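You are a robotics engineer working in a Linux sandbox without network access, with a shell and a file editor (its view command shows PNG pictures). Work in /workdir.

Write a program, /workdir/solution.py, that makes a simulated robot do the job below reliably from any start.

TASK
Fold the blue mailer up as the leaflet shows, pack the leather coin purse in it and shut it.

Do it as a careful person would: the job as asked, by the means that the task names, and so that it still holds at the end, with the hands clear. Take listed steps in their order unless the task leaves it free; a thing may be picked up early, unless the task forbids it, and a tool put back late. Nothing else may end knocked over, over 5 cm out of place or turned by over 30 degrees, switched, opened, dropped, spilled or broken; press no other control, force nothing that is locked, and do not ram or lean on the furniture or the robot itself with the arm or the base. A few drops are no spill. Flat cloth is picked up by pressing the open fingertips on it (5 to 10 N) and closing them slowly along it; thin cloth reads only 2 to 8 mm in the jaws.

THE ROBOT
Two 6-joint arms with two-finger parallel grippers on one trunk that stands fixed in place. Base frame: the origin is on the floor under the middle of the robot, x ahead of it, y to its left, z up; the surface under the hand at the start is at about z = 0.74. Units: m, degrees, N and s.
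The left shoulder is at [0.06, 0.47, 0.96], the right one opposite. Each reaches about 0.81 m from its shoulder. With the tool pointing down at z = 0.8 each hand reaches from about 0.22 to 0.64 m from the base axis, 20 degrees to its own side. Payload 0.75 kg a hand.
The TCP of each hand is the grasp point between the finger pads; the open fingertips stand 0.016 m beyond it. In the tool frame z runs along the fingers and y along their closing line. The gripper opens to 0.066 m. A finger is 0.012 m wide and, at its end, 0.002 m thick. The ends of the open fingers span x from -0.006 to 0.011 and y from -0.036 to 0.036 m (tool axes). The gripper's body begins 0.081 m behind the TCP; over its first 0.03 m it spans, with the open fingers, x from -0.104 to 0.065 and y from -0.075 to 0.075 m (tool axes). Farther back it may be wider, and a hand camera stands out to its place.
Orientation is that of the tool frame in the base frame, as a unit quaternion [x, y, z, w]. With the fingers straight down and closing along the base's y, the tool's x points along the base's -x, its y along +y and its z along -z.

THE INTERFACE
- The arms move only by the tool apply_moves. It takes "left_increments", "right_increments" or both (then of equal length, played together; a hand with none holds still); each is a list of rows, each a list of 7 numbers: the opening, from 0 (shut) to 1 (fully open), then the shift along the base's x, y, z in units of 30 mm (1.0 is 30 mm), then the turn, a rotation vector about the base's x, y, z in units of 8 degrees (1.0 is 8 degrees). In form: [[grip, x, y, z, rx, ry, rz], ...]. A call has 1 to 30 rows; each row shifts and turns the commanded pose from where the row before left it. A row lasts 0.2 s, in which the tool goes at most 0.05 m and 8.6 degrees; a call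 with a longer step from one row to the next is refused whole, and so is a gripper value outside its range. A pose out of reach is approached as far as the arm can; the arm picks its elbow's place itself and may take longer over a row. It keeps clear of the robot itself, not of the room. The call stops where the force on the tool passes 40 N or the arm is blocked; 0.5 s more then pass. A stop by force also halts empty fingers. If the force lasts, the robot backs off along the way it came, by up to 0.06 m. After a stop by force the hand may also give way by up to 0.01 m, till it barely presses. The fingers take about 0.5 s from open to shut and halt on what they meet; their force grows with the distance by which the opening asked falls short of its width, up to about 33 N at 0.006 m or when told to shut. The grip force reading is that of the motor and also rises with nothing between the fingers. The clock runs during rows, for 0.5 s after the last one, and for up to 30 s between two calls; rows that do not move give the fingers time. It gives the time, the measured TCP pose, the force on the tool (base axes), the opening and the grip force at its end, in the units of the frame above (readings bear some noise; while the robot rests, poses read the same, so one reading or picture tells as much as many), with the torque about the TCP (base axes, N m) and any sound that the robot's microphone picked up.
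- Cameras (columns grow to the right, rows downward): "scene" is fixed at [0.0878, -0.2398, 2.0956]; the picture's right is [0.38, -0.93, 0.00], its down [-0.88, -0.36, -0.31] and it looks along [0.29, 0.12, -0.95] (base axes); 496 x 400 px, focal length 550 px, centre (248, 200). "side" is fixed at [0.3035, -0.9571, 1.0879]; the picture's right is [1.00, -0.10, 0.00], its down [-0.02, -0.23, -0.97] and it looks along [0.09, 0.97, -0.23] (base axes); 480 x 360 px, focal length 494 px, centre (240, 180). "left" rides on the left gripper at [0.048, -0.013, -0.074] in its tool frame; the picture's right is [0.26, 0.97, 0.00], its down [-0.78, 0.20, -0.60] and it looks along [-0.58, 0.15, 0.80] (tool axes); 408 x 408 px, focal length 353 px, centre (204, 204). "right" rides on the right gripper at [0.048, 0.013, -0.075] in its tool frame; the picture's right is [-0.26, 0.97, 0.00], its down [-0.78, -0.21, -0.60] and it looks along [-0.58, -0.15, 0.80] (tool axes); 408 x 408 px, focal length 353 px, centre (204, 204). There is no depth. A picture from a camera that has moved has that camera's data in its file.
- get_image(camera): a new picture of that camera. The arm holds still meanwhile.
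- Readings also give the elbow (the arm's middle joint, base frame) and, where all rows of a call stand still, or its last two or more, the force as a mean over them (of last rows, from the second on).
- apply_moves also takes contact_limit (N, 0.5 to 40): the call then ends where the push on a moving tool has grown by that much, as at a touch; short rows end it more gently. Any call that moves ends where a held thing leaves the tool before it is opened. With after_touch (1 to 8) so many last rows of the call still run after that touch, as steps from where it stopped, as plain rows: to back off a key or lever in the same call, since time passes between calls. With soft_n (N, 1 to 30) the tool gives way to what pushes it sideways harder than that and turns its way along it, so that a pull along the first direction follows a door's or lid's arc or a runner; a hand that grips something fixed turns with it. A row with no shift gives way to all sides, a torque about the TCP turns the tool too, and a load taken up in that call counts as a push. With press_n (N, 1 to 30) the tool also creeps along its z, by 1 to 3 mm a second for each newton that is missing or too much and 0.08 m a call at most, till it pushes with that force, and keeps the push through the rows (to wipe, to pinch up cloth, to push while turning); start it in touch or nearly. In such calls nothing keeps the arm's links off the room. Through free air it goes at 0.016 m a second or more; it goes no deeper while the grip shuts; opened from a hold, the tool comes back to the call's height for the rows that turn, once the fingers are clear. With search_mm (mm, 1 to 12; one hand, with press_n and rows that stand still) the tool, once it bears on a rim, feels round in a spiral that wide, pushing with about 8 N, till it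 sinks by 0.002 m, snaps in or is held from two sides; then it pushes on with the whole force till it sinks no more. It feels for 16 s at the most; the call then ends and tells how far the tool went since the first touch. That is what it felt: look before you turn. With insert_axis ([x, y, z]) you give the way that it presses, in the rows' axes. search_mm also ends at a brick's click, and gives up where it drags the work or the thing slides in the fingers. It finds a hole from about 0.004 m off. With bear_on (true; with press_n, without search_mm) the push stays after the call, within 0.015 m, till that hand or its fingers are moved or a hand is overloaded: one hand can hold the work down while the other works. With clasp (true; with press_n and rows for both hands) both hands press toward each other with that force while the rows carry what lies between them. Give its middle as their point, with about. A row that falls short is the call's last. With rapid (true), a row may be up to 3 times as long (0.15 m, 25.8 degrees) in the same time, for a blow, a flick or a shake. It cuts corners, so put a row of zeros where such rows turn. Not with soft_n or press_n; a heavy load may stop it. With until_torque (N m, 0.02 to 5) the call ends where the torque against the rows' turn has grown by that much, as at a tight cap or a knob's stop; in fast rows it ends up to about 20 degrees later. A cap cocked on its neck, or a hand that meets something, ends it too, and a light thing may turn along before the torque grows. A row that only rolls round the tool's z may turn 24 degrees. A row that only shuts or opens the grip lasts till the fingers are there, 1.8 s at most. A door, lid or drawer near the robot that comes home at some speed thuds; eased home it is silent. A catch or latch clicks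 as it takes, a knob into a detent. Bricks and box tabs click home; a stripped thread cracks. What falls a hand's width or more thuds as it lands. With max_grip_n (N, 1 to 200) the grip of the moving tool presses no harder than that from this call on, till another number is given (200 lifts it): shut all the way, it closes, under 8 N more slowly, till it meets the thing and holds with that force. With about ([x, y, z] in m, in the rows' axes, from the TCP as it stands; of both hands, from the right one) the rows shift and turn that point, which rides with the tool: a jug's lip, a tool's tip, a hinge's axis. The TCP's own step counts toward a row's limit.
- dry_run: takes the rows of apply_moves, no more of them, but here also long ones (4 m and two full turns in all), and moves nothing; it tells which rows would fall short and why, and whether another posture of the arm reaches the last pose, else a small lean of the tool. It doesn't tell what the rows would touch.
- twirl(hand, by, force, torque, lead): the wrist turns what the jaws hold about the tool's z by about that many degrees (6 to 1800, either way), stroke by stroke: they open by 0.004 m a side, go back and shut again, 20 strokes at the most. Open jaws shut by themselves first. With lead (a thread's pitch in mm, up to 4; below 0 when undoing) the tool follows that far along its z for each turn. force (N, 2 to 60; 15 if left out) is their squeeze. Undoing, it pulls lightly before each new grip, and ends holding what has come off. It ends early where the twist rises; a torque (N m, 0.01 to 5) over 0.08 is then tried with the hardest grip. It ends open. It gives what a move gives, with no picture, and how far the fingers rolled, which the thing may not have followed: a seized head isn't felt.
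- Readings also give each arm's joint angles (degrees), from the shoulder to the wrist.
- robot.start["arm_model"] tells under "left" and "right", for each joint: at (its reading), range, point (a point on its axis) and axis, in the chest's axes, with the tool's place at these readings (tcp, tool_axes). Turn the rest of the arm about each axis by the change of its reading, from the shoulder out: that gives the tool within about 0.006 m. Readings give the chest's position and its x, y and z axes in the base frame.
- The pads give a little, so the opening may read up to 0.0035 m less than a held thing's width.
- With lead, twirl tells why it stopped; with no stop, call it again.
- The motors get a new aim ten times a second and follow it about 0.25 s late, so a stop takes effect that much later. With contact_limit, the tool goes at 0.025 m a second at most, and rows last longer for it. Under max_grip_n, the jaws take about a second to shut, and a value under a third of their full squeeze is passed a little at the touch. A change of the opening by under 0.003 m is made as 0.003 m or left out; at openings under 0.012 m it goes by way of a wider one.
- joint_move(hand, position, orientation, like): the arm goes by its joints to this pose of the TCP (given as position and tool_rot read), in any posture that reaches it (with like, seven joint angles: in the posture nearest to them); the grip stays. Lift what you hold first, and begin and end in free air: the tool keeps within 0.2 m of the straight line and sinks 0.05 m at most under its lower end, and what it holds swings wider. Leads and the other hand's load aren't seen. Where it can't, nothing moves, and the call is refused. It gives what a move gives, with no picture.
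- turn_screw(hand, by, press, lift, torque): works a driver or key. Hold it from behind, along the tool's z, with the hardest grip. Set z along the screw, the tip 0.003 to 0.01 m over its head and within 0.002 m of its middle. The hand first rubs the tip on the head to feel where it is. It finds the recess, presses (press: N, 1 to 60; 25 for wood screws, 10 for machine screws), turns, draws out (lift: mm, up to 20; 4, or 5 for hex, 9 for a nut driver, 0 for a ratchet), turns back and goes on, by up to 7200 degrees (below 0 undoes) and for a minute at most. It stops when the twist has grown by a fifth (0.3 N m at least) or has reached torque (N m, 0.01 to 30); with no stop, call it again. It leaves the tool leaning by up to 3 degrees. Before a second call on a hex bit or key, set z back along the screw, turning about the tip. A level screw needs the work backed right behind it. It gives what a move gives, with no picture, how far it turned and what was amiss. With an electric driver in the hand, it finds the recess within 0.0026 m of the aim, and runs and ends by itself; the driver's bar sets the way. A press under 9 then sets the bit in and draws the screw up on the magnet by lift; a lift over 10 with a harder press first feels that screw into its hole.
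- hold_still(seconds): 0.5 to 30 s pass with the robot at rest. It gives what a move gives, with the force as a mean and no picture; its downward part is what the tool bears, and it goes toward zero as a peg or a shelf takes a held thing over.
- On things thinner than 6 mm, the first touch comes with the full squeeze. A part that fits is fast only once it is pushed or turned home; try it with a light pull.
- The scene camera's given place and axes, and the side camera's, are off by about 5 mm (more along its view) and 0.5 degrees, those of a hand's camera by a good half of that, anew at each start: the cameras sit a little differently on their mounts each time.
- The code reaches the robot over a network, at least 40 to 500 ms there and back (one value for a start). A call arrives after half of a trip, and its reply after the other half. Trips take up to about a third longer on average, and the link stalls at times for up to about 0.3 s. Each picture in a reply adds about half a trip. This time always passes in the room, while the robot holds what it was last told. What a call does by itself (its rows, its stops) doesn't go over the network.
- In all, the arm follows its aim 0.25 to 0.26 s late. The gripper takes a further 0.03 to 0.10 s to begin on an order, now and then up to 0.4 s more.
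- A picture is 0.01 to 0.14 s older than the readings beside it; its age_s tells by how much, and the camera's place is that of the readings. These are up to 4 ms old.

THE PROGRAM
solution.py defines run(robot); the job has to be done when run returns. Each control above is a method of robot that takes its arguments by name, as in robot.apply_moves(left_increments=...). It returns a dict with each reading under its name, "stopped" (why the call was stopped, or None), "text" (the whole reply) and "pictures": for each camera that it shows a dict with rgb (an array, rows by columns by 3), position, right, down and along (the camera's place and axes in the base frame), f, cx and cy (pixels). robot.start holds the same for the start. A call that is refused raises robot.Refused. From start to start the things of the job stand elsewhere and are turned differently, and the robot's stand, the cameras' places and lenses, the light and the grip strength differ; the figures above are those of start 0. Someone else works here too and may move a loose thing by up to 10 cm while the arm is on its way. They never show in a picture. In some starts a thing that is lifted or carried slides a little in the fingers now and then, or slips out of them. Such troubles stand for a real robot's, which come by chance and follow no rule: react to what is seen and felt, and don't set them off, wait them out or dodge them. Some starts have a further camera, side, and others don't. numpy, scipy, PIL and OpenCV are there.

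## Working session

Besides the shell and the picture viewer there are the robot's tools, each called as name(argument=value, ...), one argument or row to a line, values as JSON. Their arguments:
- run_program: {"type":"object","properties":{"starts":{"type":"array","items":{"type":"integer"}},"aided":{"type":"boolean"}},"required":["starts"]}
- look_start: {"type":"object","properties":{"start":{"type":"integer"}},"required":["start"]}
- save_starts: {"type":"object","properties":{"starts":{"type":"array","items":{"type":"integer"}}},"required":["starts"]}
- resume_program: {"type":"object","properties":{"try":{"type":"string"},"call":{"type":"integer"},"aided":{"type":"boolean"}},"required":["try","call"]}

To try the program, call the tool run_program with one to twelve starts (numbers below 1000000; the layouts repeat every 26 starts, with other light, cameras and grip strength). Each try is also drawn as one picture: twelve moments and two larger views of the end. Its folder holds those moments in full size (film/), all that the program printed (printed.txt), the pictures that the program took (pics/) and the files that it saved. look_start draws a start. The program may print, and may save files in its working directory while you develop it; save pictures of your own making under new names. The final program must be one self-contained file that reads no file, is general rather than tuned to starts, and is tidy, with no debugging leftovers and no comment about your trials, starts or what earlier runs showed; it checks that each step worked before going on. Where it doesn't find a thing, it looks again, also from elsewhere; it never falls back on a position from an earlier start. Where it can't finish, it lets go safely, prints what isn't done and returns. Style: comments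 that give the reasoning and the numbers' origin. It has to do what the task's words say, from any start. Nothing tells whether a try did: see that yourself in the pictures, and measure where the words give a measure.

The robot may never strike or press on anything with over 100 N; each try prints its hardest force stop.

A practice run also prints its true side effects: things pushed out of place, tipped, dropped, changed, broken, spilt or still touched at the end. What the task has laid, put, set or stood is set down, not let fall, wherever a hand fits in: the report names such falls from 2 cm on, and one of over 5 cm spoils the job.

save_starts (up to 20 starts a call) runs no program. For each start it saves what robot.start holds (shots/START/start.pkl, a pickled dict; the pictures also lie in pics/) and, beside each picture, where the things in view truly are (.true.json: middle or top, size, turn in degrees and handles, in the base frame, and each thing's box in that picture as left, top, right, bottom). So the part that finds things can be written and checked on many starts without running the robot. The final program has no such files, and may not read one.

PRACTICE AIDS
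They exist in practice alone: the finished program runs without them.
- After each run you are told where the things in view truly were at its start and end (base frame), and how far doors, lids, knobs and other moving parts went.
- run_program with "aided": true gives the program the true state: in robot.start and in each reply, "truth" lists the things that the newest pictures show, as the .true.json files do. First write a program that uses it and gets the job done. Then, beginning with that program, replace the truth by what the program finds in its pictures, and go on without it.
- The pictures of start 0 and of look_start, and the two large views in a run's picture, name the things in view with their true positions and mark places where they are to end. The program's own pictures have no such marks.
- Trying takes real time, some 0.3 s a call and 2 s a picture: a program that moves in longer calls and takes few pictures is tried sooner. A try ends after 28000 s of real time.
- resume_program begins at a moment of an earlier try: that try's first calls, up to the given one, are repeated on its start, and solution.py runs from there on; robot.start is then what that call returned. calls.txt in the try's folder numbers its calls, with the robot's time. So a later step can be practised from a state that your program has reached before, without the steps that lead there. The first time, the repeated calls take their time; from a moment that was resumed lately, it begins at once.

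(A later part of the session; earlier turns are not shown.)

```bash
cd /workdir && cat src/d_steps.py
```

```text
# ---------------------------------------------------------------- the job
OTHER = {"left": "right", "right": "left"}


def leaning(yaw, hand, lean, towards=0.0, roll=0.0):
    """The hand leans from upright towards its own side (0) or the robot (90). Unrolled, its camera is
    on the low side; rolled by 90 it faces the robot and the fingers close along the lean."""
    s = SIDE[hand]
    d = np.array([s * cosd(towards), -sind(towards), 0])
    R = axes(-sind(lean) * d - cosd(lean) * UP, cosd(lean) * d - sind(lean) * UP)
    return turn(UP * np.radians(yaw)) @ R @ turn(UP * np.radians(s * roll))


class Job:
    def at(self, hand, u, v, z):
        """A point by the mailer: u towards this hand's side, z above the table."""
        return self.m.at(SIDE[hand] * u, v, z - 1)

    def tilt(self, hand, lean, towards=0.0, roll=0.0):
        return leaning(self.m.yaw, hand, lean, towards, roll)

    def obstacles(self, hand):
        other = self.arm[OTHER[hand]]
        return np.vstack([self.m.cloud(), hand_cloud(*other.goal(), other.gap)])

    def plan(self, hand, p, R, gap):
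        """The shortest of some ways to a pose on which the hand keeps clear of everything."""
        arm, cloud = self.arm[hand], self.obstacles(hand)
        q0, q1 = arm.aim + arm.offset, arm.solve(p, R)
        p0, R0 = arm.goal()
        outward = self.m.frame()[0][:, 0] * SIDE[hand]
        def escapes(q, tip, R):
            shifts = (-50 * R[:, 2], 60 * UP, -100 * R[:, 2], 130 * UP, 90 * outward + 40 * UP, 150 * outward + 80 * UP)
            return [(0, q)] + [(np.linalg.norm(d), arm.placed(q, tip + d)) for d in shifts]
        def leg(a, b, width):
            poses = arm.route(a, b) if a is not b else []
            return [(*pose, width) for pose in poses]
        def room(stops, at_end):
            """Near its ends a way may be as tight as those ends are."""
            return min((clearance(cloud, *stop) - min(10, *(c + 0.15 * np.linalg.norm(stop[0] - tip) - 1 for tip, c in at_end))
                        for stop in stops), default=0)
        at_end = [(p0, clearance(cloud, p0, R0, arm.gap)), (p, clearance(cloud, p, R, gap))]
        outs = [(cost, q, leg(q0, q, arm.gap)) for cost, q in escapes(q0, p0, R0)]
        ins = [(cost, q, leg(q, q1, gap)) for cost, q in escapes(q1, p, R)]
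        outs, ins = ([way for way in ways if room(way[2], at_end) >= 0] for ways in (outs, ins))
        best = (-np.inf, None)
        for out, into in sorted(((a, b) for a in outs for b in ins), key=lambda pair: pair[0][0] + pair[1][0]):
            middle = leg(out[1], into[1], gap)
            best = max(best, (room(middle, at_end), out[2] + middle + into[2]), key=lambda way: way[0])
            if best[0] >= 0:
                break
        if best[0] < -6:
            raise Failed(f"no free way for the {hand} hand")
        return best[1]

    def go(self, **goals):
        self.rig.move(step=40, **{hand: self.plan(hand, *goal) for hand, goal in goals.items()})

    def home(self, *hands):
        self.go(**{h: (np.array([370.0, -SIDE[h] * 250, TABLE + 150]), leaning(-90, h, 8), OPEN) for h in hands or HANDS})
        for h in hands or HANDS:
            if not self.arm[h].exact:
                self.rig.jump(h, *self.arm[h].goal())

    def rise(self, hand, *by):
        arm = self.arm[hand]
        arm.push = np.zeros(3)
        p = arm.goal()[0]
        self.rig.move(**{hand: [(p + self.m.frame()[0] @ (SIDE[hand] * u, v, z),) for u, v, z in by]})

    def hold(self, hand, u, v, R, force=24):
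        """Pin the card to the table with the shut fingertips."""
        self.go(**{hand: (self.at(hand, u, v, 20), R, 0)})
        self.rig.move(step=4, **{hand: [(self.at(hand, u, v, 1),)]})
        self.arm[hand].push = -force * UP
        self.rig.move(**{hand: [self.arm[hand].goal()]})
        self.note("hold", hand)

    def slide(self, x, y, yaw, u, v):
        """Drag the blank with a fingertip of each hand on it."""
        start = np.array([self.m.x, self.m.y, self.m.yaw])
        R = {h: self.tilt(h, 8, 0, 90) for h in HANDS}
        self.go(**{h: (self.at(h, u, v, 70), R[h], 0) for h in HANDS})
        self.rig.move(**{h: [(self.at(h, u, v, 12),)] for h in HANDS})
        self.rig.move(step=3, **{h: [(self.at(h, u, v, 1),)] for h in HANDS})
        stops = {h: [] for h in HANDS}
        for t in np.linspace(0, 1, 6):
            m = Mailer(*(start + t * ((x, y, yaw) - start)))
            for h in HANDS:
                stops[h].append((m.at(SIDE[h] * u, v, 0), leaning(m.yaw, h, 8, 0, 90)))
        for h in HANDS:
            self.arm[h].push = -7 * UP + 3.5 * unit(stops[h][-1][0] - stops[h][0][0])
        self.rig.move(step=10, **stops)
        for h in HANDS:
            self.note("slid", h)
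            self.arm[h].push = np.zeros(3)
        self.rig.move(**{h: [self.arm[h].goal(), (self.arm[h].goal()[0] + 60 * UP,)] for h in HANDS})

    def park_purse(self):
        (x, y), yaw = self.find_purse()
        yaw = (yaw + 90 + 90) % 180 - 90 - 90
        R = axes(-UP, (cosd(yaw), sind(yaw), 0))
        rig = self.rig
        self.go(right=(np.array([x, y, TABLE + 70]), R, OPEN))
        rig.move(step=10, right=[((x, y, TABLE + 9),)])
        rig.move(wait=5, right=[((x, y, TABLE + 9), R, 44)])
        self.note("purse", "right")
        R = axes(-UP, (0, -1, 0))
        rig.move(right=[((x, y, TABLE + 15),), ((500, -340, TABLE + 15), R), ((500, -340, TABLE + 9),)])
        rig.move(wait=2, right=[((500, -340, TABLE + 9), R, OPEN)])
        rig.move(right=[((500, -340, TABLE + 70),)])

    def peel(self, hand, hinge, panel, edge, inward, lean_to, lean, top, bends={}):
        """Raise a flap that lies flat, by friction: a pad is pressed against its edge and takes it up."""
        rig, arm, m = self.rig, self.arm[hand], self.m
        flat_inward = unit((*inward, 0))
        inward = m.frame()[0] @ flat_inward
        R, corner = self.scoop(inward, lean_to, lean, 5, OPEN)
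        outside = m.at(*edge, -1, panel) - 5 * inward - corner
        self.go(**{hand: (outside + 25 * UP, R, OPEN)})
        rig.move(step=8, **{hand: [(outside + 8 * UP,)]})
        rig.move(step=3, **{hand: [(outside - 3 * UP,)]})
        sink = (arm.pose()[0] - outside)[2] * UP
        def stop(angle, off=0.0):
            folds = {hinge: angle, **{name: m.fold[name] + min(angle, most) for name, most in bends.items()}}
            radial = m.frame(panel, folds)[0] @ flat_inward
            return m.at(*edge, -1, panel, folds) + (1.6 - off) * radial + sink - corner, R, OPEN, (0 if off else 5) * radial
        rig.move(step=3, **{hand: [(stop(0)[0], R, OPEN, 5 * inward - down * UP) for down in (10, 10, 8, 6, 4)]})
        self.note("engaged", hand)
        rig.move(step=5, **{hand: [stop(a) for a in [0.5, 1, 2, *np.arange(3, top + 1, 1.5)]]})
        self.note("peeled", hand)
        rig.move(**{hand: [stop(0.6 * top), stop(0.4 * top, 8)]})
        self.rise(hand, (0, 0, 25))

    def scoop(self, inward, lean_to, lean, roll, gap):
        """A hand whose outer pad faces inward, tipped up by roll, and where that pad's lowest corner is."""
        along = np.cross(inward, UP)
        R = turn(np.radians(roll) * along)
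        along = along * np.sign(along @ self.m.frame()[0] @ (*lean_to, 0))
        R = R @ axes(-sind(lean) * along - cosd(lean) * UP, along)
        return R, 5 * R[:, 0] + (-gap / 2 if gap else 2) * R[:, 1] * np.sign(R[:, 1] @ inward)

    def fold(self, hand, hinge, panel, edge, lean_to, lean, top, overlap, gap=OPEN, dwell=0, bends={}, load=0, late_roll=0):
        """Fold a flap whose edge is already off the table, with a pad that reaches under that edge."""
        rig, m = self.rig, self.m
        rest = m.fold[hinge]
        inward = -m.frame()[0] @ (*PANELS[hinge][2], 0)
        overlap = min(overlap, m.at(*edge, -1, panel)[2] - TABLE - 1)
        def stop(angle, off=0.0):
            folds = {hinge: angle, **{name: m.fold[name] + np.clip(angle - rest, 0, most) for name, most in bends.items()}}
            frame = m.frame(panel, folds)[0]
            slope = sum(folds.values())
            roll = np.interp(slope, (50, 80), (20, late_roll))
            R, corner = self.scoop(inward, lean_to, lean, roll, gap)
            down = max(slope, 90 - roll + (0 if gap else np.degrees(np.arctan(0.47 / cosd(lean)))))
            tip = m.at(*edge, -1, panel, folds) + overlap * (cosd(down) * inward - sind(down) * UP)
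            push = 0 if off else load * np.clip((angle - rest) / 12, 0, 1)
            return tip + (0.7 - off) * inward - corner, R, gap, push * unit(frame[:, 2] + 0.5 * cosd(min(slope, 90)) * inward)
        # One straight approach, 5 mm clear of the edge, lets no joint turn back just before the touch.
        under, R = stop(rest)[:2]
        beside = m.at(*edge, -1, panel) - 5 * inward - self.scoop(inward, lean_to, lean, 20, gap)[1]
        if not gap:
            under, beside = stop(rest, 6)[0], stop(rest, 6)[0] + overlap * UP
        self.go(**{hand: (beside + 15 * unit(beside - under), R, gap)})
        rig.move(step=5, **{hand: [(under,)]})
        self.note("under", hand)
        rig.move(step=12, **{hand: [stop(a) for a in np.arange(rest + 3, top, 4)] + [stop(top)]})
        self.note("folded", hand)
        if dwell:
            rig.robot.hold_still(seconds=dwell)
            self.note("folded", hand)
        back = max(rest, 0.62 * (top - 13))
        rig.move(**{hand: [stop(a, 1) for a in np.linspace(top - 5, back, 5)] + [stop(back, 5)]})
        p, R = self.arm[hand].goal()
        rig.move(**{hand: [(p - (overlap + 25) * R[:, 2],)]})

    def on_lid(self, folds=None, gap=0, back=0.0):
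        """The left hand's pinch on the lid, across the left wing."""
        frame = self.m.frame("lid", folds)[0]
        R = axes(frame @ (sind(65), -cosd(65), 0), frame[:, 0])
        return self.m.at(-66, 158, 0, "lid", folds) - back * R[:, 2], R, gap

    def pinch_lid(self):
        self.go(left=self.on_lid(gap=40, back=70))
        self.rig.move(wait=1, left=[self.on_lid(gap=40)])
        self.rig.move(wait=4, left=[self.on_lid()])
        self.note("pinched", "left")

    def back_wall(self):
        self.hold("right", -40, -20, self.tilt("right", 42))
        for attempt in range(5):
            if self.m.at(-80, 191, -1, "left wing")[2] < TABLE + 7:
                self.peel("left", "back", "left wing", (-88, 188.9), (0.315, -0.949), (-1, 0), 30, 24, {"lid": 13})
            else:
                self.fold("left", "back", "left wing", (-83, 191.5), (-1, 0), 40, 70, 12, dwell=3, bends={"lid": 16})
            self.look()
            self.note("rest")
            if self.m.fold["back"] + self.m.fold["lid"] > 25:
                break
        self.rise("right", (0, 0, 30))
        self.look()
        self.hold("right", 119, -8, self.tilt("right", 46))
        self.look()
        self.fold("left", "back", "left wing", (-72, 191.5), (-1, 0), 40, 142, 26, gap=0, dwell=20, bends={"lid": 12}, late_roll=20)
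        self.rise("right", (0, 0, 20))
        self.home()

    def crease_front(self):
        """Pin the front wall and tip the rest of the box up by the lid: the wall's edge then stays off the table."""
        rig = self.rig
        self.hold("right", 18, -76, self.tilt("right", 42, 0, -90))
        self.look()
        self.pinch_lid()
        lid = self.m.fold["lid"]
        if lid > 4:
            rig.move(wait=8, left=[self.on_lid({"lid": -0.7 * lid - 14})])
            self.note("straight", "left")
            self.m.fold["lid"] = 0
            rig.move(left=[self.on_lid()])
        p, R, _ = self.on_lid()
        pivot, axis = self.m.at(0, -51.2, 0), self.m.frame()[0][:, 0]
        def stop(angle):
            tip = turn(np.radians(angle) * axis)
            return pivot + tip @ (p - pivot), tip @ R
        rig.move(step=10, wait=10, left=[stop(a) for a in np.linspace(4, 40, 10)])
        self.note("tipped", "left")
        rig.move(step=10, left=[stop(a) for a in np.linspace(35, 18, 4)])
        self.rise("right", (0, 0, 25), (60, 0, 20))
        rig.move(step=10, left=[stop(a) for a in np.linspace(15, 0, 4)])
        rig.move(wait=3, left=[self.on_lid(gap=40)])
        rig.move(left=[self.on_lid(gap=40, back=70)])
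        self.look()
        self.note("creased")

    def front_wall(self):
        self.hold("right", 20, -11, self.tilt("right", 42, 0, -90))
        self.look()
        self.fold("left", "front", "front", (-38, -98.6), (-1, 0), 15, 76, 9, gap=40, dwell=3, load=4, late_roll=12)
        self.rise("right", (0, 0, 20))
        self.look()
        self.note("rest")
        self.hold("right", 115, 5, self.tilt("right", 44))
        self.look()
        self.fold("left", "front", "front", (-30, -98.6), (-1, 0), 15, 140, 9, gap=0, dwell=20, load=4, late_roll=15)
        self.rise("right", (0, 0, 20))
        self.home()

    def ear(self, hand, wall, top=150):
        """One finger sweeps the ear round, low down, so that the wall hardly leans. From square on the
        other finger backs the wall up and the jaws squeeze the ear towards it."""
        m, rig, s, panel = self.m, self.rig, SIDE[hand], f"{hand} {wall} ear"
        behind = 1 if wall == "back" else -1
        B = m.frame()[0]
        def stop(angle, off=0.0):
            radius, z, lean = (np.interp(angle, (70, 150), ends) for ends in ((27, 20), (10, 24), (50, 62)))
            folds = {panel: angle, wall: np.interp(angle, (60, 95), (m.fold[wall], min(90, m.fold[wall] + 5)))}
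            pad = m.at(s * (84.2 + radius), behind * (50.2 + z), -1 - off, panel, folds) + 3 * s * sind(min(angle, 90)) * B[:, 0]
            gap = 44 if angle < 88 else max(12, 2.2 + radius * sind(angle) + np.interp(angle, (112, 135), (8, 0)))
            return pad + behind * gap / 2 * B[:, 1], self.tilt(hand, lean), gap
        rest = m.fold[panel]
        first, R, gap = stop(rest, 18 * cosd(min(rest, 60)))
        self.go(**{hand: (first - 25 * R[:, 2], R, gap)})
        rig.move(step=8, **{hand: [(first,)] + [stop(a) for a in np.arange(rest, 86, 10)]})
        self.note("swept", hand)
        rig.move(step=8, wait=1, **{hand: [stop(a) for a in (90, 90, 105, 120, 135, top)]})
        self.note("squeezed", hand)
        rig.robot.hold_still(seconds=10)
        self.note("squeezed", hand)
        rig.move(**{hand: [stop(a) for a in (135, 120, 105, 90, 87)] + [stop(85, 12)]})
        p, R = self.arm[hand].goal()
        rig.move(**{hand: [(p - 30 * R[:, 2],)]})
        self.note("rest")

    def on_front(self, hand, gap=0, back=0.0):
        R = self.tilt(hand, 46)
        return self.at(hand, 31, -51.2, 29) - back * R[:, 2], R, gap

    def pinch_front(self, hand, force=12):
        """Hold the box by its front wall and press it to the table."""
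        self.go(**{hand: self.on_front(hand, 36, 55)})
        self.rig.move(wait=1, **{hand: [self.on_front(hand, 36)]})
        self.rig.move(wait=4, **{hand: [self.on_front(hand)]})
        self.rig.move(**{hand: [(*self.on_front(hand), -force * UP)]})
        self.note("pinched", hand)

    def release_front(self, hand):
        p, R = self.arm[hand].goal()
        self.rig.move(wait=3, **{hand: [(p, R, 0, np.zeros(3)), (p, R, 36)]})
        self.rig.move(**{hand: [(p - 55 * R[:, 2],)]})

    def ears(self, hand):
        other = OTHER[hand]
        self.pinch_front(other)
        for wall in ("front", "back"):
            self.look()
            self.ear(hand, wall)
        self.release_front(other)
        self.home()

    def side(self, hand):
        """Raise a side wall, roll its inner wall over the ears and pinch the tab into its slot."""
        rig, s = self.rig, SIDE[hand]
        outer, top, inner = (f"{hand} {name}" for name in ("outer", "top", "inner"))
        self.pinch_front(OTHER[hand])
        for attempt in range(4):
            self.look()
            edge = self.m.at(s * 185.5, -18, -1, inner)
            self.note("edge %.0f" % (edge[2] - TABLE))
            if edge[2] > TABLE + 6:
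                break
            self.peel(hand, outer, inner, (s * 185.5, -18), (-s, 0), (0, 1), 0, 22, {top: 22, inner: 22})
        u0, z0 = s * (edge - self.m.at(0, 0, 0)) @ self.m.frame()[0][:, 0], edge[2] - TABLE
        def stop(finger, u, z, lean, gap):
            """The outer (1) or inner (-1) fingertip at (u, z)."""
            half = finger * gap / 2
            return self.at(hand, u - half * cosd(lean), -18, z + half * sind(lean)), self.tilt(hand, lean, 0, -90), gap
        low = max(1, z0 - 14)
        self.go(**{hand: stop(1, u0 + 10, z0 + 14, 20, 50)})
        rig.move(step=5, **{hand: [stop(1, u0 + 0.7 - 0.36 * (z0 - low), low, 20, 50)]})
        self.note("under", hand)
        rig.move(step=8, wait=10, **{hand: [stop(1, u, z, 20, 50) for u, z in ((174, 14), (162, 31), (145, 46), (122, 58), (95, 63), (72, 62))
                                            if z > low + 5]})
        self.note("up", hand)
        rig.move(**{hand: [stop(1, 120, 70, 20, 50), stop(1, 145, 110, 15, 46), stop(-1, 150, 110, 15, 46), stop(-1, 150, 64, 18, 46)]})
        self.note("behind", hand)
        def straddle(u, z, outer_z):
            return stop(-1, u, z, np.degrees(np.arctan2(z - outer_z, 86.5 - u)), np.hypot(z - outer_z, 86.5 - u))
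        rig.move(step=10, **{hand: [stop(-1, 100, 66, 24, 46), straddle(48, 61, 39)]})
        self.note("over", hand)
        for part in (((47, 50, 35),), ((49, 40, 30), (54, 30, 25)), ((61, 24, 23),)):
            rig.move(step=5, **{hand: [straddle(*p) for p in part]})
            self.note("down", hand)

    def lock(self, hand):
        """Pinch the rolled wall low down, let the light grip slide down to draw the tab into the slot's mouth,
        and press on the wall's top till the tab clicks home."""
        rig, clicks = self.rig, self.rig.clicks
        R = self.tilt(hand, 0, 0, -90)
        def stop(u, z, gap, down=0):
            return self.at(hand, u, -14, z), R, gap, -down * UP
        rig.move(step=5, **{hand: [stop(77, 15, 21)]})
        self.note("low", hand)
        rig.move(wait=3, **{hand: [stop(83, 15, 0)]})
        self.note("pinched", hand)
        rig.move(wait=2, grip=7, **{hand: [stop(83, 15, 0)]})
        self.note("light", hand)
        rig.move(step=3, wait=2, **{hand: [stop(83, 4, 0, 16)]})
        self.note("slid", hand)
        rig.move(wait=2, grip=200, **{hand: [stop(83, 6, 0), stop(83, 6, 22)]})
        self.note("open", hand)
        rig.move(wait=1, **{hand: [stop(83, 66, 22), stop(82.5, 66, 3)]})
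        self.note("over", hand)
        rig.move(step=3, wait=3, **{hand: [stop(82.5, 50, 3), stop(82.5, 49, 3, 18)]})
        self.note("pressed", hand)
        rig.move(**{hand: [stop(82.5, 75, 3)]})
        self.note("off", hand)
        return rig.clicks > clicks

    def on_tuck(self, lid, tuck, gap=0, back=0.0):
        folds = {"lid": lid, "tuck": tuck}
        frame = self.m.frame("tuck", folds)[0]
        R = axes(frame @ (-cosd(15), -sind(15), 0), frame[:, 1])
        return self.m.at(54, 222, 0, "tuck", folds) - back * R[:, 2], R, gap

    def crease_tuck(self, top=130):
        """Take the tuck flap by its end and roll it in."""
        rig, lid, rest = self.rig, self.m.fold["lid"], self.m.fold["tuck"]
        self.go(right=self.on_tuck(lid, rest, 36, 50))
        rig.move(wait=1, right=[self.on_tuck(lid, rest, 36)])
        rig.move(wait=4, right=[self.on_tuck(lid, rest)])
        self.note("gripped", "right")
        rig.move(step=10, right=[self.on_tuck(0, a) for a in np.arange(rest + 7, top + 3, 7)])
        rig.robot.hold_still(seconds=15)
        self.note("rolled", "right")
        rest = 0.6 * (top - 13)
        rig.move(step=10, right=[self.on_tuck(0, a) for a in np.linspace(top, rest, 9)])
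        rig.move(wait=3, right=[self.on_tuck(0, rest, 20)])
        rig.move(right=[self.on_tuck(0, rest, 20, 55)])
        self.note("rest")

    def pack(self):
        (x, y), yaw = self.find_purse()
        yaw = (yaw + 90 + 90) % 180 - 90 - 90
        R = axes(-UP, (cosd(yaw), sind(yaw), 0))
        rig = self.rig
        self.go(right=(np.array([x, y, TABLE + 70]), R, OPEN))
        rig.move(step=10, right=[((x, y, TABLE + 11),)])
        rig.move(wait=5, right=[((x, y, TABLE + 11), R, 44)])
        self.note("purse", "right")
        rig.move(right=[((x, y, TABLE + 85),)])
        R = turn(np.radians(3) * self.m.frame()[0][:, 0]) @ self.tilt("right", 0)
        rig.move(right=[(self.at("right", 130, -15, 85), R), (self.at("right", 0, -15, 85), R)])
        self.note("over", "right")
        rig.move(step=8, right=[(self.at("right", 0, -8, 60),), (self.at("right", 0, 2, 35),), (self.at("right", 0, 2, 14),)])
        self.note("in", "right")
        rig.move(wait=3, right=[(self.at("right", 0, 2, 14), R, 55)])
        self.note("open", "right")
        rig.move(step=8, right=[(self.at("right", 0, 2, 35),), (self.at("right", 0, -12, 70),), (self.at("right", 60, -20, 100),)])
        self.note("out", "right")

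    def sweep(self, hand, panel, radii, heights, leans, give, top, swing=0):
        """One finger sweeps a flap round. From square on the other finger backs its wall up and the jaws
        squeeze the flap towards it."""
        m, rig, s = self.m, self.rig, SIDE[hand]
        wall, (crease, _), _, _ = PANELS[panel]
        up, rest = PANELS[wall][2][1], m.fold[panel]
        def stop(angle, off=0.0, swung=0.0):
            r = np.interp(angle, (70, 115, top), radii)
            v, lean = (np.interp(angle, (70, 150), ends) for ends in (heights, leans))
            folds = {panel: angle, wall: min(90, m.fold[wall] + swung + np.interp(angle, (0, 15, 60, 95), give))}
            frame = m.frame(wall, folds)[0]
            pad = m.at(crease + s * r, up * v, -1 - off, panel, folds) + 3 * s * sind(min(angle, 90)) * frame[:, 0]
            gap = 44 if angle < 88 else max(12, 2.2 + r * sind(angle) + np.interp(angle, (112, 135), (8, 0)))
            return pad - gap / 2 * frame[:, 2], axes(frame @ (-s * sind(lean), -up * cosd(lean), 0), s * frame[:, 0]), gap
        first, R, gap = stop(rest, 18 * cosd(min(rest, 60)))
        self.go(**{hand: (first - 25 * R[:, 2], R, gap)})
        rig.move(step=8, **{hand: [(first,)] + [stop(a) for a in np.arange(rest, 46, 10)]})
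        self.note("half", hand)
        rig.move(step=8, **{hand: [stop(a) for a in np.arange(55, 86, 10)]})
        self.note("swept", hand)
        rig.move(step=8, wait=1, **{hand: [stop(a) for a in (90, 90, 105, 120, 135, 150, top)]})
        self.note("squeezed", hand)
        back = 0.6 * (swing + 13) if swing else 0
        if swing:
            rig.move(step=8, **{hand: [stop(top, 0, a) for a in np.linspace(0, swing, 9)]})
        rig.robot.hold_still(seconds=12)
        self.note("squeezed", hand)
        if swing:
            rig.move(step=8, **{hand: [stop(top, 0, a) for a in np.linspace(swing, back, 5)]})
        rig.move(**{hand: [stop(a, 0, back) for a in (135, 120, 105, 90, 87)] + [stop(85, 12, back)]})
        p, R = self.arm[hand].goal()
        rig.move(**{hand: [(p - 30 * R[:, 2],)]})
        self.note("rest")

    def wing(self, hand, swing=0):
        self.look()
        self.sweep(hand, hand + " wing", (29, 27, 42), (139, 156), (62, 72), (0, 12, 8, 2), 164, swing)

    def hold_rim(self, force=16):
        R = self.tilt("left", 29)
        self.go(left=(self.at("left", 88, -28, 68), R, 0))
        self.rig.move(step=4, left=[(self.at("left", 88, -28, 49),)])
        self.rig.move(left=[(self.at("left", 88, -28, 49), R, 0, -force * UP)])
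        self.note("rim", "left")

    def shut(self):
        m, rig = self.m, self.rig
        B = m.frame()[0]
        def jaws(rear, roll, gap, down=0.0):
            tip = turn(np.radians(roll) * B[:, 0])
            return rear + tip @ (4 * UP - gap / 2 * B[:, 1]), tip @ self.tilt("right", 58), gap, -down * UP
        def push(lid, gap, off=0.0, down=0.0):
            """The rear fingertip lies on the lid, 22 mm behind the tuck's crease."""
            slope = max(lid, 0)
            return jaws(m.at(25, 198.4, -1 - off, "lid", {"lid": lid}) + 22 * B @ (0, sind(slope), -cosd(slope)), 0, gap, down)
        def corner(lid, tuck):
            """The front fingertip lies on the tuck flap, the rear one on the lid."""
            folds, roll = {"lid": lid, "tuck": tuck}, np.interp(tuck, (65, 112), (0, 15))
            front, across, normal = m.at(25, 219.4, -1, "tuck", folds), B @ (0, cosd(roll), sind(roll)), m.frame("lid", folds)[0][:, 2]
            gap = (m.at(25, 198.4, -1, "lid", folds) - front) @ normal / (across @ normal)
            return jaws(front + gap * across, roll, gap)
        rest = m.fold["lid"]
        first = push(rest, 62, 8)
        self.go(right=(first[0] - 45 * first[1][:, 2], *first[1:3]))
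        rig.move(right=[first])
        for part in ((rest, 20), (25, 35), (40, 45), (50, 55)):
            rig.move(step=8, right=[push(a, 62) for a in np.linspace(*part, 4)])
            self.note("pushed", "right")
        rig.move(step=8, wait=2, right=[corner(55, a) for a in (65, 65, 80, 95, 112)])
        self.note("cornered", "right")
        rig.move(step=4, right=[corner(a, 112) for a in (60, 64, 68, 73)])
        self.note("entered", "right")
        rig.move(step=5, right=[push(74, 45), push(78, 50), push(83, 50), push(90, 50)])
        self.note("down", "right")
        rig.move(wait=5, right=[push(90, 50, 0, 12)])
        self.note("pressed", "right")
        rig.move(step=5, wait=2, right=[push(90, 50, 30)])
        self.note("off", "right")
```

```bash
cd /workdir && for f in src/dev.py src/dev2.py e20.py e21.py e25.py e26.py go.sh o.sh vz.py t7.py dry.py t5.py; do echo "### $f"; cat $f; done
```

```text
### src/dev.py


# ---------------- development only
import pickle, os, sys
np.set_printoptions(suppress=True, linewidth=200, precision=1)
RESUME = None
def short(n):
    n = n.replace('blue mailer ', '').replace('lid wing', 'wing').replace('wall top', 'top').replace(' wall', '').replace(' flap', '')
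    return {'blue mailer': 'base', 'leather coin purse': 'purse'}.get(n, n)
def load_log(name):
    L = []
    with open(f'/workdir/runs/{name}/log.pkl', 'rb') as f:
        while True:
            try: L.append(pickle.load(f))
            except EOFError: return L
class Spy:
    def __init__(s, robot):
        s.robot = robot; s.start = robot.start; s.Refused = robot.Refused; s.n = 0; s.ex = None; s.truth = {}; s.fresh = []
        s.out = open('out.txt', 'w'); s.f = open('log.pkl', 'wb'); s.state = None
        if RESUME:
            s.state = pickle.load(open(f'/workdir/runs/{RESUME[0]}/state{RESUME[1]}.pkl', 'rb')); s.n = RESUME[1]
            s.start = s.state['start']; s.truth = s.state['truth']
        pickle.dump(s.start, s.f); s.see(robot.start)
    def see(s, r):
        for t in r.get('truth', []): s.truth[short(t['name'])] = t
        if 'truth' in r: s.fresh = [short(t['name']) for t in r['truth']]
    def __getattr__(s, name):
        def f(**kw):
            try: r = getattr(s.robot, name)(**kw)
            except s.robot.Refused as e: r = dict(refused=str(e))
            s.n += 1
            if 'rig' in s.__dict__: r['arms'] = {h: (a.aim.copy(), a.way.copy(), a.push.copy(), a.lead()) for h, a in s.rig.arm.items()}
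            pickle.dump((s.n, name, kw, r), s.f); s.f.flush()
            if 'refused' in r: s.say('REFUSED', name, r['refused'][:200]); raise s.robot.Refused(r['refused'])
            s.see(r)
            if name != 'get_image':
                ex = [l for l in r['text'].split('\n') if l and not l.startswith(('left_', 'right_', 'time_s', 'chest', 'stops so far', 'every row')) and 'joints allow a turn' not in l]
                if ex and ex != s.ex: s.say('TEXT', str(ex)[:200])
                s.ex = ex
            return r
        return f
    def say(s, *a): print(s.n, *a, file=s.out, flush=True)
    def angles(s):
        ab = lambda n: ''.join(w[0] for w in n.split()).upper() if ' ' in n else n
        return ' '.join(f"{ab(n)}={t['now']:.0f}{'' if n in s.fresh else '?'}" for n, t in sorted(s.truth.items()) if 'now' in t and abs(t['now']) >= 2)
    def mailer(s, old=None):
        b = s.truth['base']; m = Mailer(b['centre'][0] * 1000, b['centre'][1] * 1000, b['yaw'])
        if old and 'base' not in s.fresh: m.x, m.y, m.yaw = old.x, old.y, old.yaw
        for n in m.fold:
            if n in s.truth: m.fold[n] = s.truth[n]['now']
        N = [n for n in m.fold if n in s.fresh]
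        def chain(n): return [] if n == 'base' else chain(PANELS[n][0]) + [n]
        H = sorted({a for n in N for a in chain(n) if a not in s.fresh})
        x0 = np.array([m.x, m.y, m.yaw] + [m.fold[n] for n in H], float)
        def res(x):
            m.x, m.y, m.yaw = x[:3]; m.fold.update(zip(H, x[3:])); r = list(0.03 * (x - x0))
            for n in N:
                u, v = PANELS[n][1]; v = v or {'front ear': -74.9, 'back ear': 74.9, 'wing': 148.5}.get(n.split(' ', 1)[-1], 0)
                r += list(m.at(u, v, 0, n) - np.array(s.truth[n]['pivot']) * 1000)
                if 'inner' in n: r += list(m.at(np.sign(u) * 163, 0, 0, n) - np.array(s.truth[n]['centre']) * 1000)
            return np.array(r)
        if len(N) >= 4 and not b.get('tilt', 0) > 3:
            x = x0.copy()
            for _ in range(6):
                r = res(x); x = x - np.linalg.lstsq(np.array([(res(x + e * .01) - r) / .01 for e in np.eye(len(x))]).T, r, rcond=None)[0]
            res(x)
            for n in H:
                if n in s.truth: s.truth[n] = dict(s.truth[n], now=m.fold[n])
        return m
### src/dev2.py
class X(Job):
    """aided job"""
    def __init__(s, robot):
        s.sp = Spy(robot); s.rig = Rig(s.sp); s.sp.rig = s.rig; s.m = None; s.arm = s.rig.arm
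        s.arm['left'].offset = np.radians([0.38, -0.23, 0.09, -0.71, -0.19, -1.85]); s.arm['right'].offset = np.radians([-0.79, 0.86, -1.64, 1.99, 1.82, -0.34])
        if s.sp.state:
            for h in HANDS: s.arm[h].__dict__.update(s.sp.state['arm'][h])
            s.m = s.sp.state['m']; m = Mailer(0, 0, 0); m.__dict__.update(s.m); s.m = m
        else:
            for h in HANDS: s.rig.jump(h, *s.arm[h].pose())
        s.look()
    def look(s, *a, **k):
        s.m = s.sp.mailer(s.m)
    def mark(s, tag, pics=('scene',)):
        for c in pics: s.rig.picture(c)
        s.look(); s.sp.say('=====', tag, s.sp.angles(), 'box %.1f %.1f %.1f' % (s.m.x, s.m.y, s.m.yaw))
        s.save()
    def save(s):
        pickle.dump(dict(start=s.sp.start, truth=s.sp.truth, arm={h: s.arm[h].__dict__ for h in HANDS}, m=s.m.__dict__), open(f'state{s.sp.n}.pkl', 'wb'))
    def note(s, tag, h=None):
        s.save(); m = s.sp.mailer(s.m); txt = ''
        if h:
            a = s.arm[h]; B = s.m.frame()[0]
            txt = f"{h[0]} at {B.T @ (a.pose()[0] - s.m.at(0, 0, -1))} err {B.T @ (a.pose()[0] - a.goal()[0])} F {np.round(B.T @ a.force)} w{a.width:.1f}"
        s.sp.say(tag, txt, s.sp.angles(), '| %.0f %.0f %.1f' % (m.x, m.y, m.yaw), s.sp.truth['base'].get('tilt') or '')
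    def find_purse(s):
        t = s.sp.truth['purse']; return np.array(t['centre'][:2]) * 1000, t['yaw']

def run(robot):
    j = X(robot)
    try: steps(j)
    except Failed as e:
        j.sp.say('FAILED', e); j.rig.picture('scene'); j.rig.picture('side')
### e20.py
RESUME=('028_start20',17)
def steps(j):
    j.rig.picture('scene')
    j.back_wall();j.mark('back',('scene','side'))
    j.slide(400,0,-90,155,-15);j.home();j.mark('slid')
    j.crease_front();j.mark('creased')
    j.front_wall();j.mark('front',('scene','side'))
    j.ears('left');j.mark('ears left',('scene','side'))
    j.ears('right');j.mark('ears right',('scene','side'))
### e21.py
RESUME=('050_start20',223)
def steps(j):
    j.rig.picture('scene');j.look();j.look()
    j.side('right');j.sp.say(j.lock('right'));j.release_front('left');j.home();j.mark('side right',('scene','side'))
### e25.py
RESUME=('051_start20',256)
def steps(j):
    j.rig.picture('scene');j.look();j.look()
    j.pinch_front('left');j.look();j.crease_tuck()
    j.wing('right');j.release_front('left');j.home();j.mark('wing r')
    j.pinch_front('right');j.wing('left',-62);j.release_front('right');j.home();j.mark('wing l',('scene','side'))
    j.pack();j.home();j.mark('packed')
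    j.hold_rim();j.look();j.shut();j.rise('left',(10,0,25));j.home();j.mark('shut',('scene','side'))
### e26.py
RESUME=('054_start20',270)
def steps(j):
    j.rig.picture('scene');j.look();j.look()
    j.wing('right');j.release_front('left');j.home();j.mark('wing r')
    j.pinch_front('right');j.wing('left',-64);j.release_front('right');j.home();j.mark('wing l',('scene','side'))
    j.pack();j.home();j.mark('packed')
    if min(j.m.fold['left wing'],j.m.fold['right wing'])<80: return
    j.hold_rim();j.look();j.shut();j.rise('left',(10,0,25));j.home();j.mark('shut',('scene','side'))
### go.sh
cat src/a_arm.py src/b_model.py src/d_steps.py src/dev.py src/dev2.py $1 > solution.py
### o.sh
cat $(ls -d /workdir/runs/* | tail -1)/out.txt | sed -E "s,(back|front|[LR][BF]E|[LR][IOT])=(8[4-9]|9[0-6])\?? ,,g"
### vz.py
"""offline vision helpers"""
import pickle,json,time,copy,glob
for f in('a_arm','b_model','c_vision'): exec(open(f'src/{f}.py').read())
from mont import mont
np.set_printoptions(suppress=True,linewidth=200,precision=2)
def truth0(s):
    T={}
    for f in glob.glob(f'shots/{s}/pics/*.true.json'):
        x=json.load(open(f));x=x if isinstance(x,list) else x.get('things',x)
        T.update({t['name']:t for t in x})
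    return T
def draw(m,view,k=2,crop=None):
    im=cv2.resize(view.rgb[...,::-1].clip(0,255).astype('u1'),None,fx=k,fy=k,interpolation=cv2.INTER_CUBIC)
    o=Outline(m,view)
    if len(o.points):
        off,_=o.measure(2)
        for p,r,s,f in zip(o.pixels,o.rim,o.seam,off):
            if r or s: cv2.circle(im,tuple(np.round(((p+.5)*k-.5)*16).astype(int).tolist()),16,((0,255,0) if r else (0,255,255)) if np.isfinite(f) else (0,0,255),-1,cv2.LINE_AA,4)
    if crop:
        c=(view.project(m.at(0,30,30))*k).astype(int);im=cv2.copyMakeBorder(im,crop,crop,crop,crop,0);c=np.clip(c,0,np.array(im.shape[1::-1])-2*crop)+crop
        im=im[c[1]-crop:c[1]+crop,c[0]-crop:c[0]+crop]
    return im
### t7.py
exec(open('vz.py').read())
for s in range(26):
    st=pickle.load(open(f'shots/{s}/start.pkl','rb'));v=View(st['pictures']['scene'],np.eye(4));T=truth0(s)['blue mailer']
    t=time.time();x,y,yaw,sh=locate(v,v.card,mailer_shape(Mailer(0,0,0)),np.array([380.,0]),330,np.arange(-180,180,5),5);t1=time.time()-t
    m=Mailer(x,y,yaw);_,n=fit(m,[v],{},(.1,.01),(5,3,2))
    print(s,'%.2f'%sh,np.array([x,y,yaw])-(*np.array(T['centre'][:2])*1000,T['yaw']),np.array([m.x,m.y,m.yaw])-(*np.array(T['centre'][:2])*1000,T['yaw']),n,'%.2f %.2f'%(t1,time.time()-t-t1),'card %.2f wood %.2f'%(np.median(v.tint[v.card>0]),np.median(v.tint[v.card<0])))
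for s in(17,20):
    st,log=pickle.load(open(f'runs/004_start{s}/log.pkl','rb'));arms={h:Arm(st,h) for h in HANDS};T=truth0(s)['blue mailer']
    m=Mailer(T['centre'][0]*1000+5,T['centre'][1]*1000-6,T['yaw']+1);S=[];t=time.time()
    for e in log:
        if e[0]!='pic' or e[1] not in HANDS: continue
        h=e[1];arms[h].read(e[3]);v=View(e[2]['pictures'][h],np.eye(4));I=register(m,v)
        if I is not None: S.append((h,arms[h].q.copy(),v,I))
    print(len(S),time.time()-t);t=time.time()
    for sub in (S,S[::2],S[1::2]):
        B,mis=adjust(arms,sub,m.at(0,0,0));print(B@np.r_[m.at(0,0,0),1],T['centre'],mis.round(1),time.time()-t)
        for h in HANDS: print('  ',np.degrees(arms[h].offset),arms[h].mount)
### dry.py
"""design-time dry run: executes Job steps on a fake rig and reports clearances along the paths"""
exec(open('des.py').read());exec(open('src/d_steps.py').read())
class FakeRobot:
    start=ST
    def hold_still(s,**k): pass
class FakeRig(Rig):
    def __init__(s,job): super().__init__(FakeRobot());s.job=job;s.log=[]
    def jump(s,*a): pass
    def move(s,step=20.,wait=0,grip=None,**stops):
        paths={h:s.path(h,v,step) for h,v in stops.items()}
        for k in range(max(map(len,paths.values()))):
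            for h,p in paths.items():
                a=s.arm[h];t=p[min(k,len(p)-1)];a.row(*t);a.q=a.aim.copy()
            s.log.append({h:(*s.arm[h].goal(),s.arm[h].gap,np.degrees(s.arm[h].aim),h in paths) for h in HANDS})
        return True
class D(Job):
    def __init__(s,m): s.m=m;s.rig=FakeRig(s);s.arm=s.rig.arm;s.home();s.rig.log=[];s.script=[];s.bent={}
    def look(s,*a,**k):
        if s.script: s.m.fold.update(s.script.pop(0))
    def note(s,tag,h=None):
        L=s.rig.log;s.rig.log=[]
        if not L: return
        hhm=min(hh(*r['left'][:3],*r['right'][:3]) for r in L[::2]+L[-1:]);txt=f"{tag:9s} hh{hhm:.0f}"
        for h in HANDS:
            M=[r[h] for r in L if r[h][4]]
            if M:
                Q=np.array([r[3] for r in M]);w=max(np.linalg.norm(r[0]-200*r[1][:,2]-ARM[h].points[1]) for r in M)
                txt+=f" | {h[0]} q4 {Q[:,3].min():.0f}..{Q[:,3].max():.0f} q5 {Q[:,4].min():.0f}..{Q[:,4].max():.0f} q6 {Q[:,5].min():.0f}..{Q[:,5].max():.0f} w{w:.0f}"
        print(txt)
        f=s.bent.get(tag);f=f.pop(0) if f else None
        for h in HANDS:
            c=clear(cloud(s.m,f),*L[-1][h][:3]);seen=set();c=[x for x in c if (x[2],x[1][0]) not in seen and not seen.add((x[2],x[1][0])) and x[0]<12]
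            if c: print('      ',h[0],' '.join(f"{k}/{pn}:{d:.0f}" for d,k,pn,y in c[:5]))
### t5.py
exec(open('dry.py').read())
j=D(Mailer(395,0,-90));j.m.fold.update(back=90,front=90)
for h in HANDS:
    for n in ('front ear','back ear','outer','top','inner'): j.m.fold[h+' '+n]=90
j.bent={'rolled':[dict(tuck=130)],'swept':[{'right wing':85,'lid':4},{'left wing':85,'lid':4}],'squeezed':[{'right wing':150,'lid':3}]*2+[{'left wing':150,'lid':3},{'left wing':150,'lid':-59}],'pushed':[{'lid':a} for a in (20,35,45,55)],'cornered':[dict(lid=55,tuck=112)],'entered':[dict(lid=73,tuck=112)],'down':[dict(lid=90,tuck=90)],'pressed':[dict(lid=90,tuck=90)],'off':[dict(lid=90,tuck=90)]}
j.pinch_front('left');j.crease_tuck();j.m.fold['tuck']=70
j.wing('right');j.m.fold['right wing']=85;j.release_front('left');j.home();j.note('home')
j.pinch_front('right');j.wing('left',-62);j.m.fold['left wing']=85;j.m.fold['lid']=-28;j.release_front('right');j.home();j.note('home')
j.hold_rim();j.shut()
```

```bash
cd /workdir && ls runs | tail -20 && ls runs/055_start20 runs/055_start20/pics | head -60 && cat mont.py && cat des.py | head -40
```

```text
036_start20
037_start20
038_start20
039_start20
040_start20
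041_start20
042_start20
043_start20
044_start20
045_start20
046_start20
047_start20
048_start20
049_start20
050_start20
051_start20
052_start20
053_start20
054_start20
055_start20
runs/055_start20:
calls.txt
film
film.png
log.pkl
out.txt
pics
printed.txt
solution.py
state273.pkl
state274.pkl
state275.pkl
state276.pkl
state278.pkl
state282.pkl
state286.pkl
state288.pkl
state289.pkl
state290.pkl
state292.pkl
state295.pkl
state300.pkl
state303.pkl
state305.pkl
state306.pkl
state307.pkl
state308.pkl
state310.pkl
state313.pkl
state316.pkl
state317.pkl
state318.pkl
state319.pkl
state320.pkl
state321.pkl
state322.pkl
state323.pkl
state324.pkl
state328.pkl

runs/055_start20/pics:
329_scene.json
329_scene.png
341_scene.json
341_scene.png
359_scene.json
359_scene.png
360_side.json
360_side.png
370_scene.json
370_scene.png
387_scene.json
387_scene.png
388_side.json
388_side.png
import sys,cv2,numpy as np
def mont(files,out,cols=4,scale=1.0,labels=None):
    ims=[cv2.imread(f) if isinstance(f,str) else f for f in files]
    ims=[cv2.resize(i,None,fx=scale,fy=scale,interpolation=cv2.INTER_CUBIC if scale>1 else cv2.INTER_AREA) for i in ims if i is not None]
    h=max(i.shape[0] for i in ims);w=max(i.shape[1] for i in ims)
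    rows=(len(ims)+cols-1)//cols
    M=np.zeros((rows*h,cols*w,3),np.uint8)
    for k,i in enumerate(ims):
        r,c=divmod(k,cols);M[r*h:r*h+i.shape[0],c*w:c*w+i.shape[1]]=i
        if labels: cv2.putText(M,str(labels[k]),(c*w+4,r*h+16),0,0.5,(0,255,255),1)
    cv2.imwrite(out,M)
if __name__=='__main__':
    import os
    mont(sys.argv[4:],sys.argv[1],int(sys.argv[2]),float(sys.argv[3]),[os.path.basename(f)[:-4] for f in sys.argv[4:]])
"""design-time clearance and reach"""
import pickle
exec(open('src/a_arm.py').read());exec(open('src/b_model.py').read())
from scipy.spatial import ConvexHull
np.set_printoptions(suppress=True,linewidth=200,precision=0)
ST=pickle.load(open('shots/20/start.pkl','rb'))
ARM={h:Arm(ST,h) for h in HANDS}
def box_(x0,x1,y0,y1,z0,z1): return np.array([(x,y,z) for x in(x0,x1) for y in(y0,y1) for z in(z0,z1)],float)
def parts(gap,hand='left'):
    P={};g=gap/2
    for s in(1,-1):
        P['f+' if s>0 else 'f-']=np.array([(0,g,16),(10,g,16),(0,g+2,16),(10,g+2,16),(-28,g+5,-50),(20,g+4,-29),(-28,g+33,-50),(20,g+23,-29),(-25,g+5,-70),(20,g+5,-70),(-25,g+42,-70),(20,g+42,-70)],float)*(1,s,1)
    P['rail']=box_(-30,25,-75,75,-111,-70);P['d405']=box_(-104,-25,-23,23,-135,-81);P['cam']=box_(25,65,-28,28,-111,-66);P['body']=box_(-45,45,-35,35,-200,-111)
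    return {k:v-TIP for k,v in P.items()}
_E={}
def eqs(gap):
    gap=round(gap)
    if gap not in _E: _E[gap]={k:(ConvexHull(v).equations,v) for k,v in parts(gap).items()}
    return _E[gap]
def grid(poly,d=3):
    poly=np.array(poly,'f4');lo,hi=poly.min(0),poly.max(0)
    G=[(u,v) for u in np.arange(lo[0],hi[0],2*d) for v in np.arange(lo[1],hi[1],2*d) if cv2.pointPolygonTest(poly,(float(u),float(v)),False)>0]
    for a,b in zip(poly,np.roll(poly,-1,0)): G+=list(np.linspace(a,b,int(np.linalg.norm(b-a)/1.5)+2))
    return np.c_[np.array(G),np.zeros(len(G))]
GRID={n:grid(p[3]) for n,p in PANELS.items()}
def cloud(m,folds=None):
    o={}
    for n in PANELS:
        R,t=m.frame(n,folds);o[n]=GRID[n]@R.T+t
    return o
def clear(C,p,R,gap,skip=()):
    """[(clearance, part, panel, point in tool frame from tip)]"""
    out=[]
    for n,X in C.items():
        if n in skip: continue
        Y=(X-p)@R
        for k,(E,V) in eqs(gap).items():
            d=(Y@E[:,:3].T+E[:,3]).max(1);i=d.argmin();out.append((d[i]-1,k,n,Y[i]))
    for k,(E,V) in eqs(gap).items():
        W=V@R.T+p
```

```bash
cd /workdir && python3 mont.py v/m.png 4 0.8 $(for s in 0 3 8 18; do echo shots/$s/pics/000_scene.png; done) $(for s in 2 9 17 20; do echo shots/$s/pics/000_scene.png; done); ls shots/0/pics
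```

```text
000_left.json
000_left.png
000_left.true.json
000_right.json
000_right.png
000_right.true.json
000_scene.json
000_scene.png
000_scene.true.json
000_side.json
000_side.png
000_side.true.json
```

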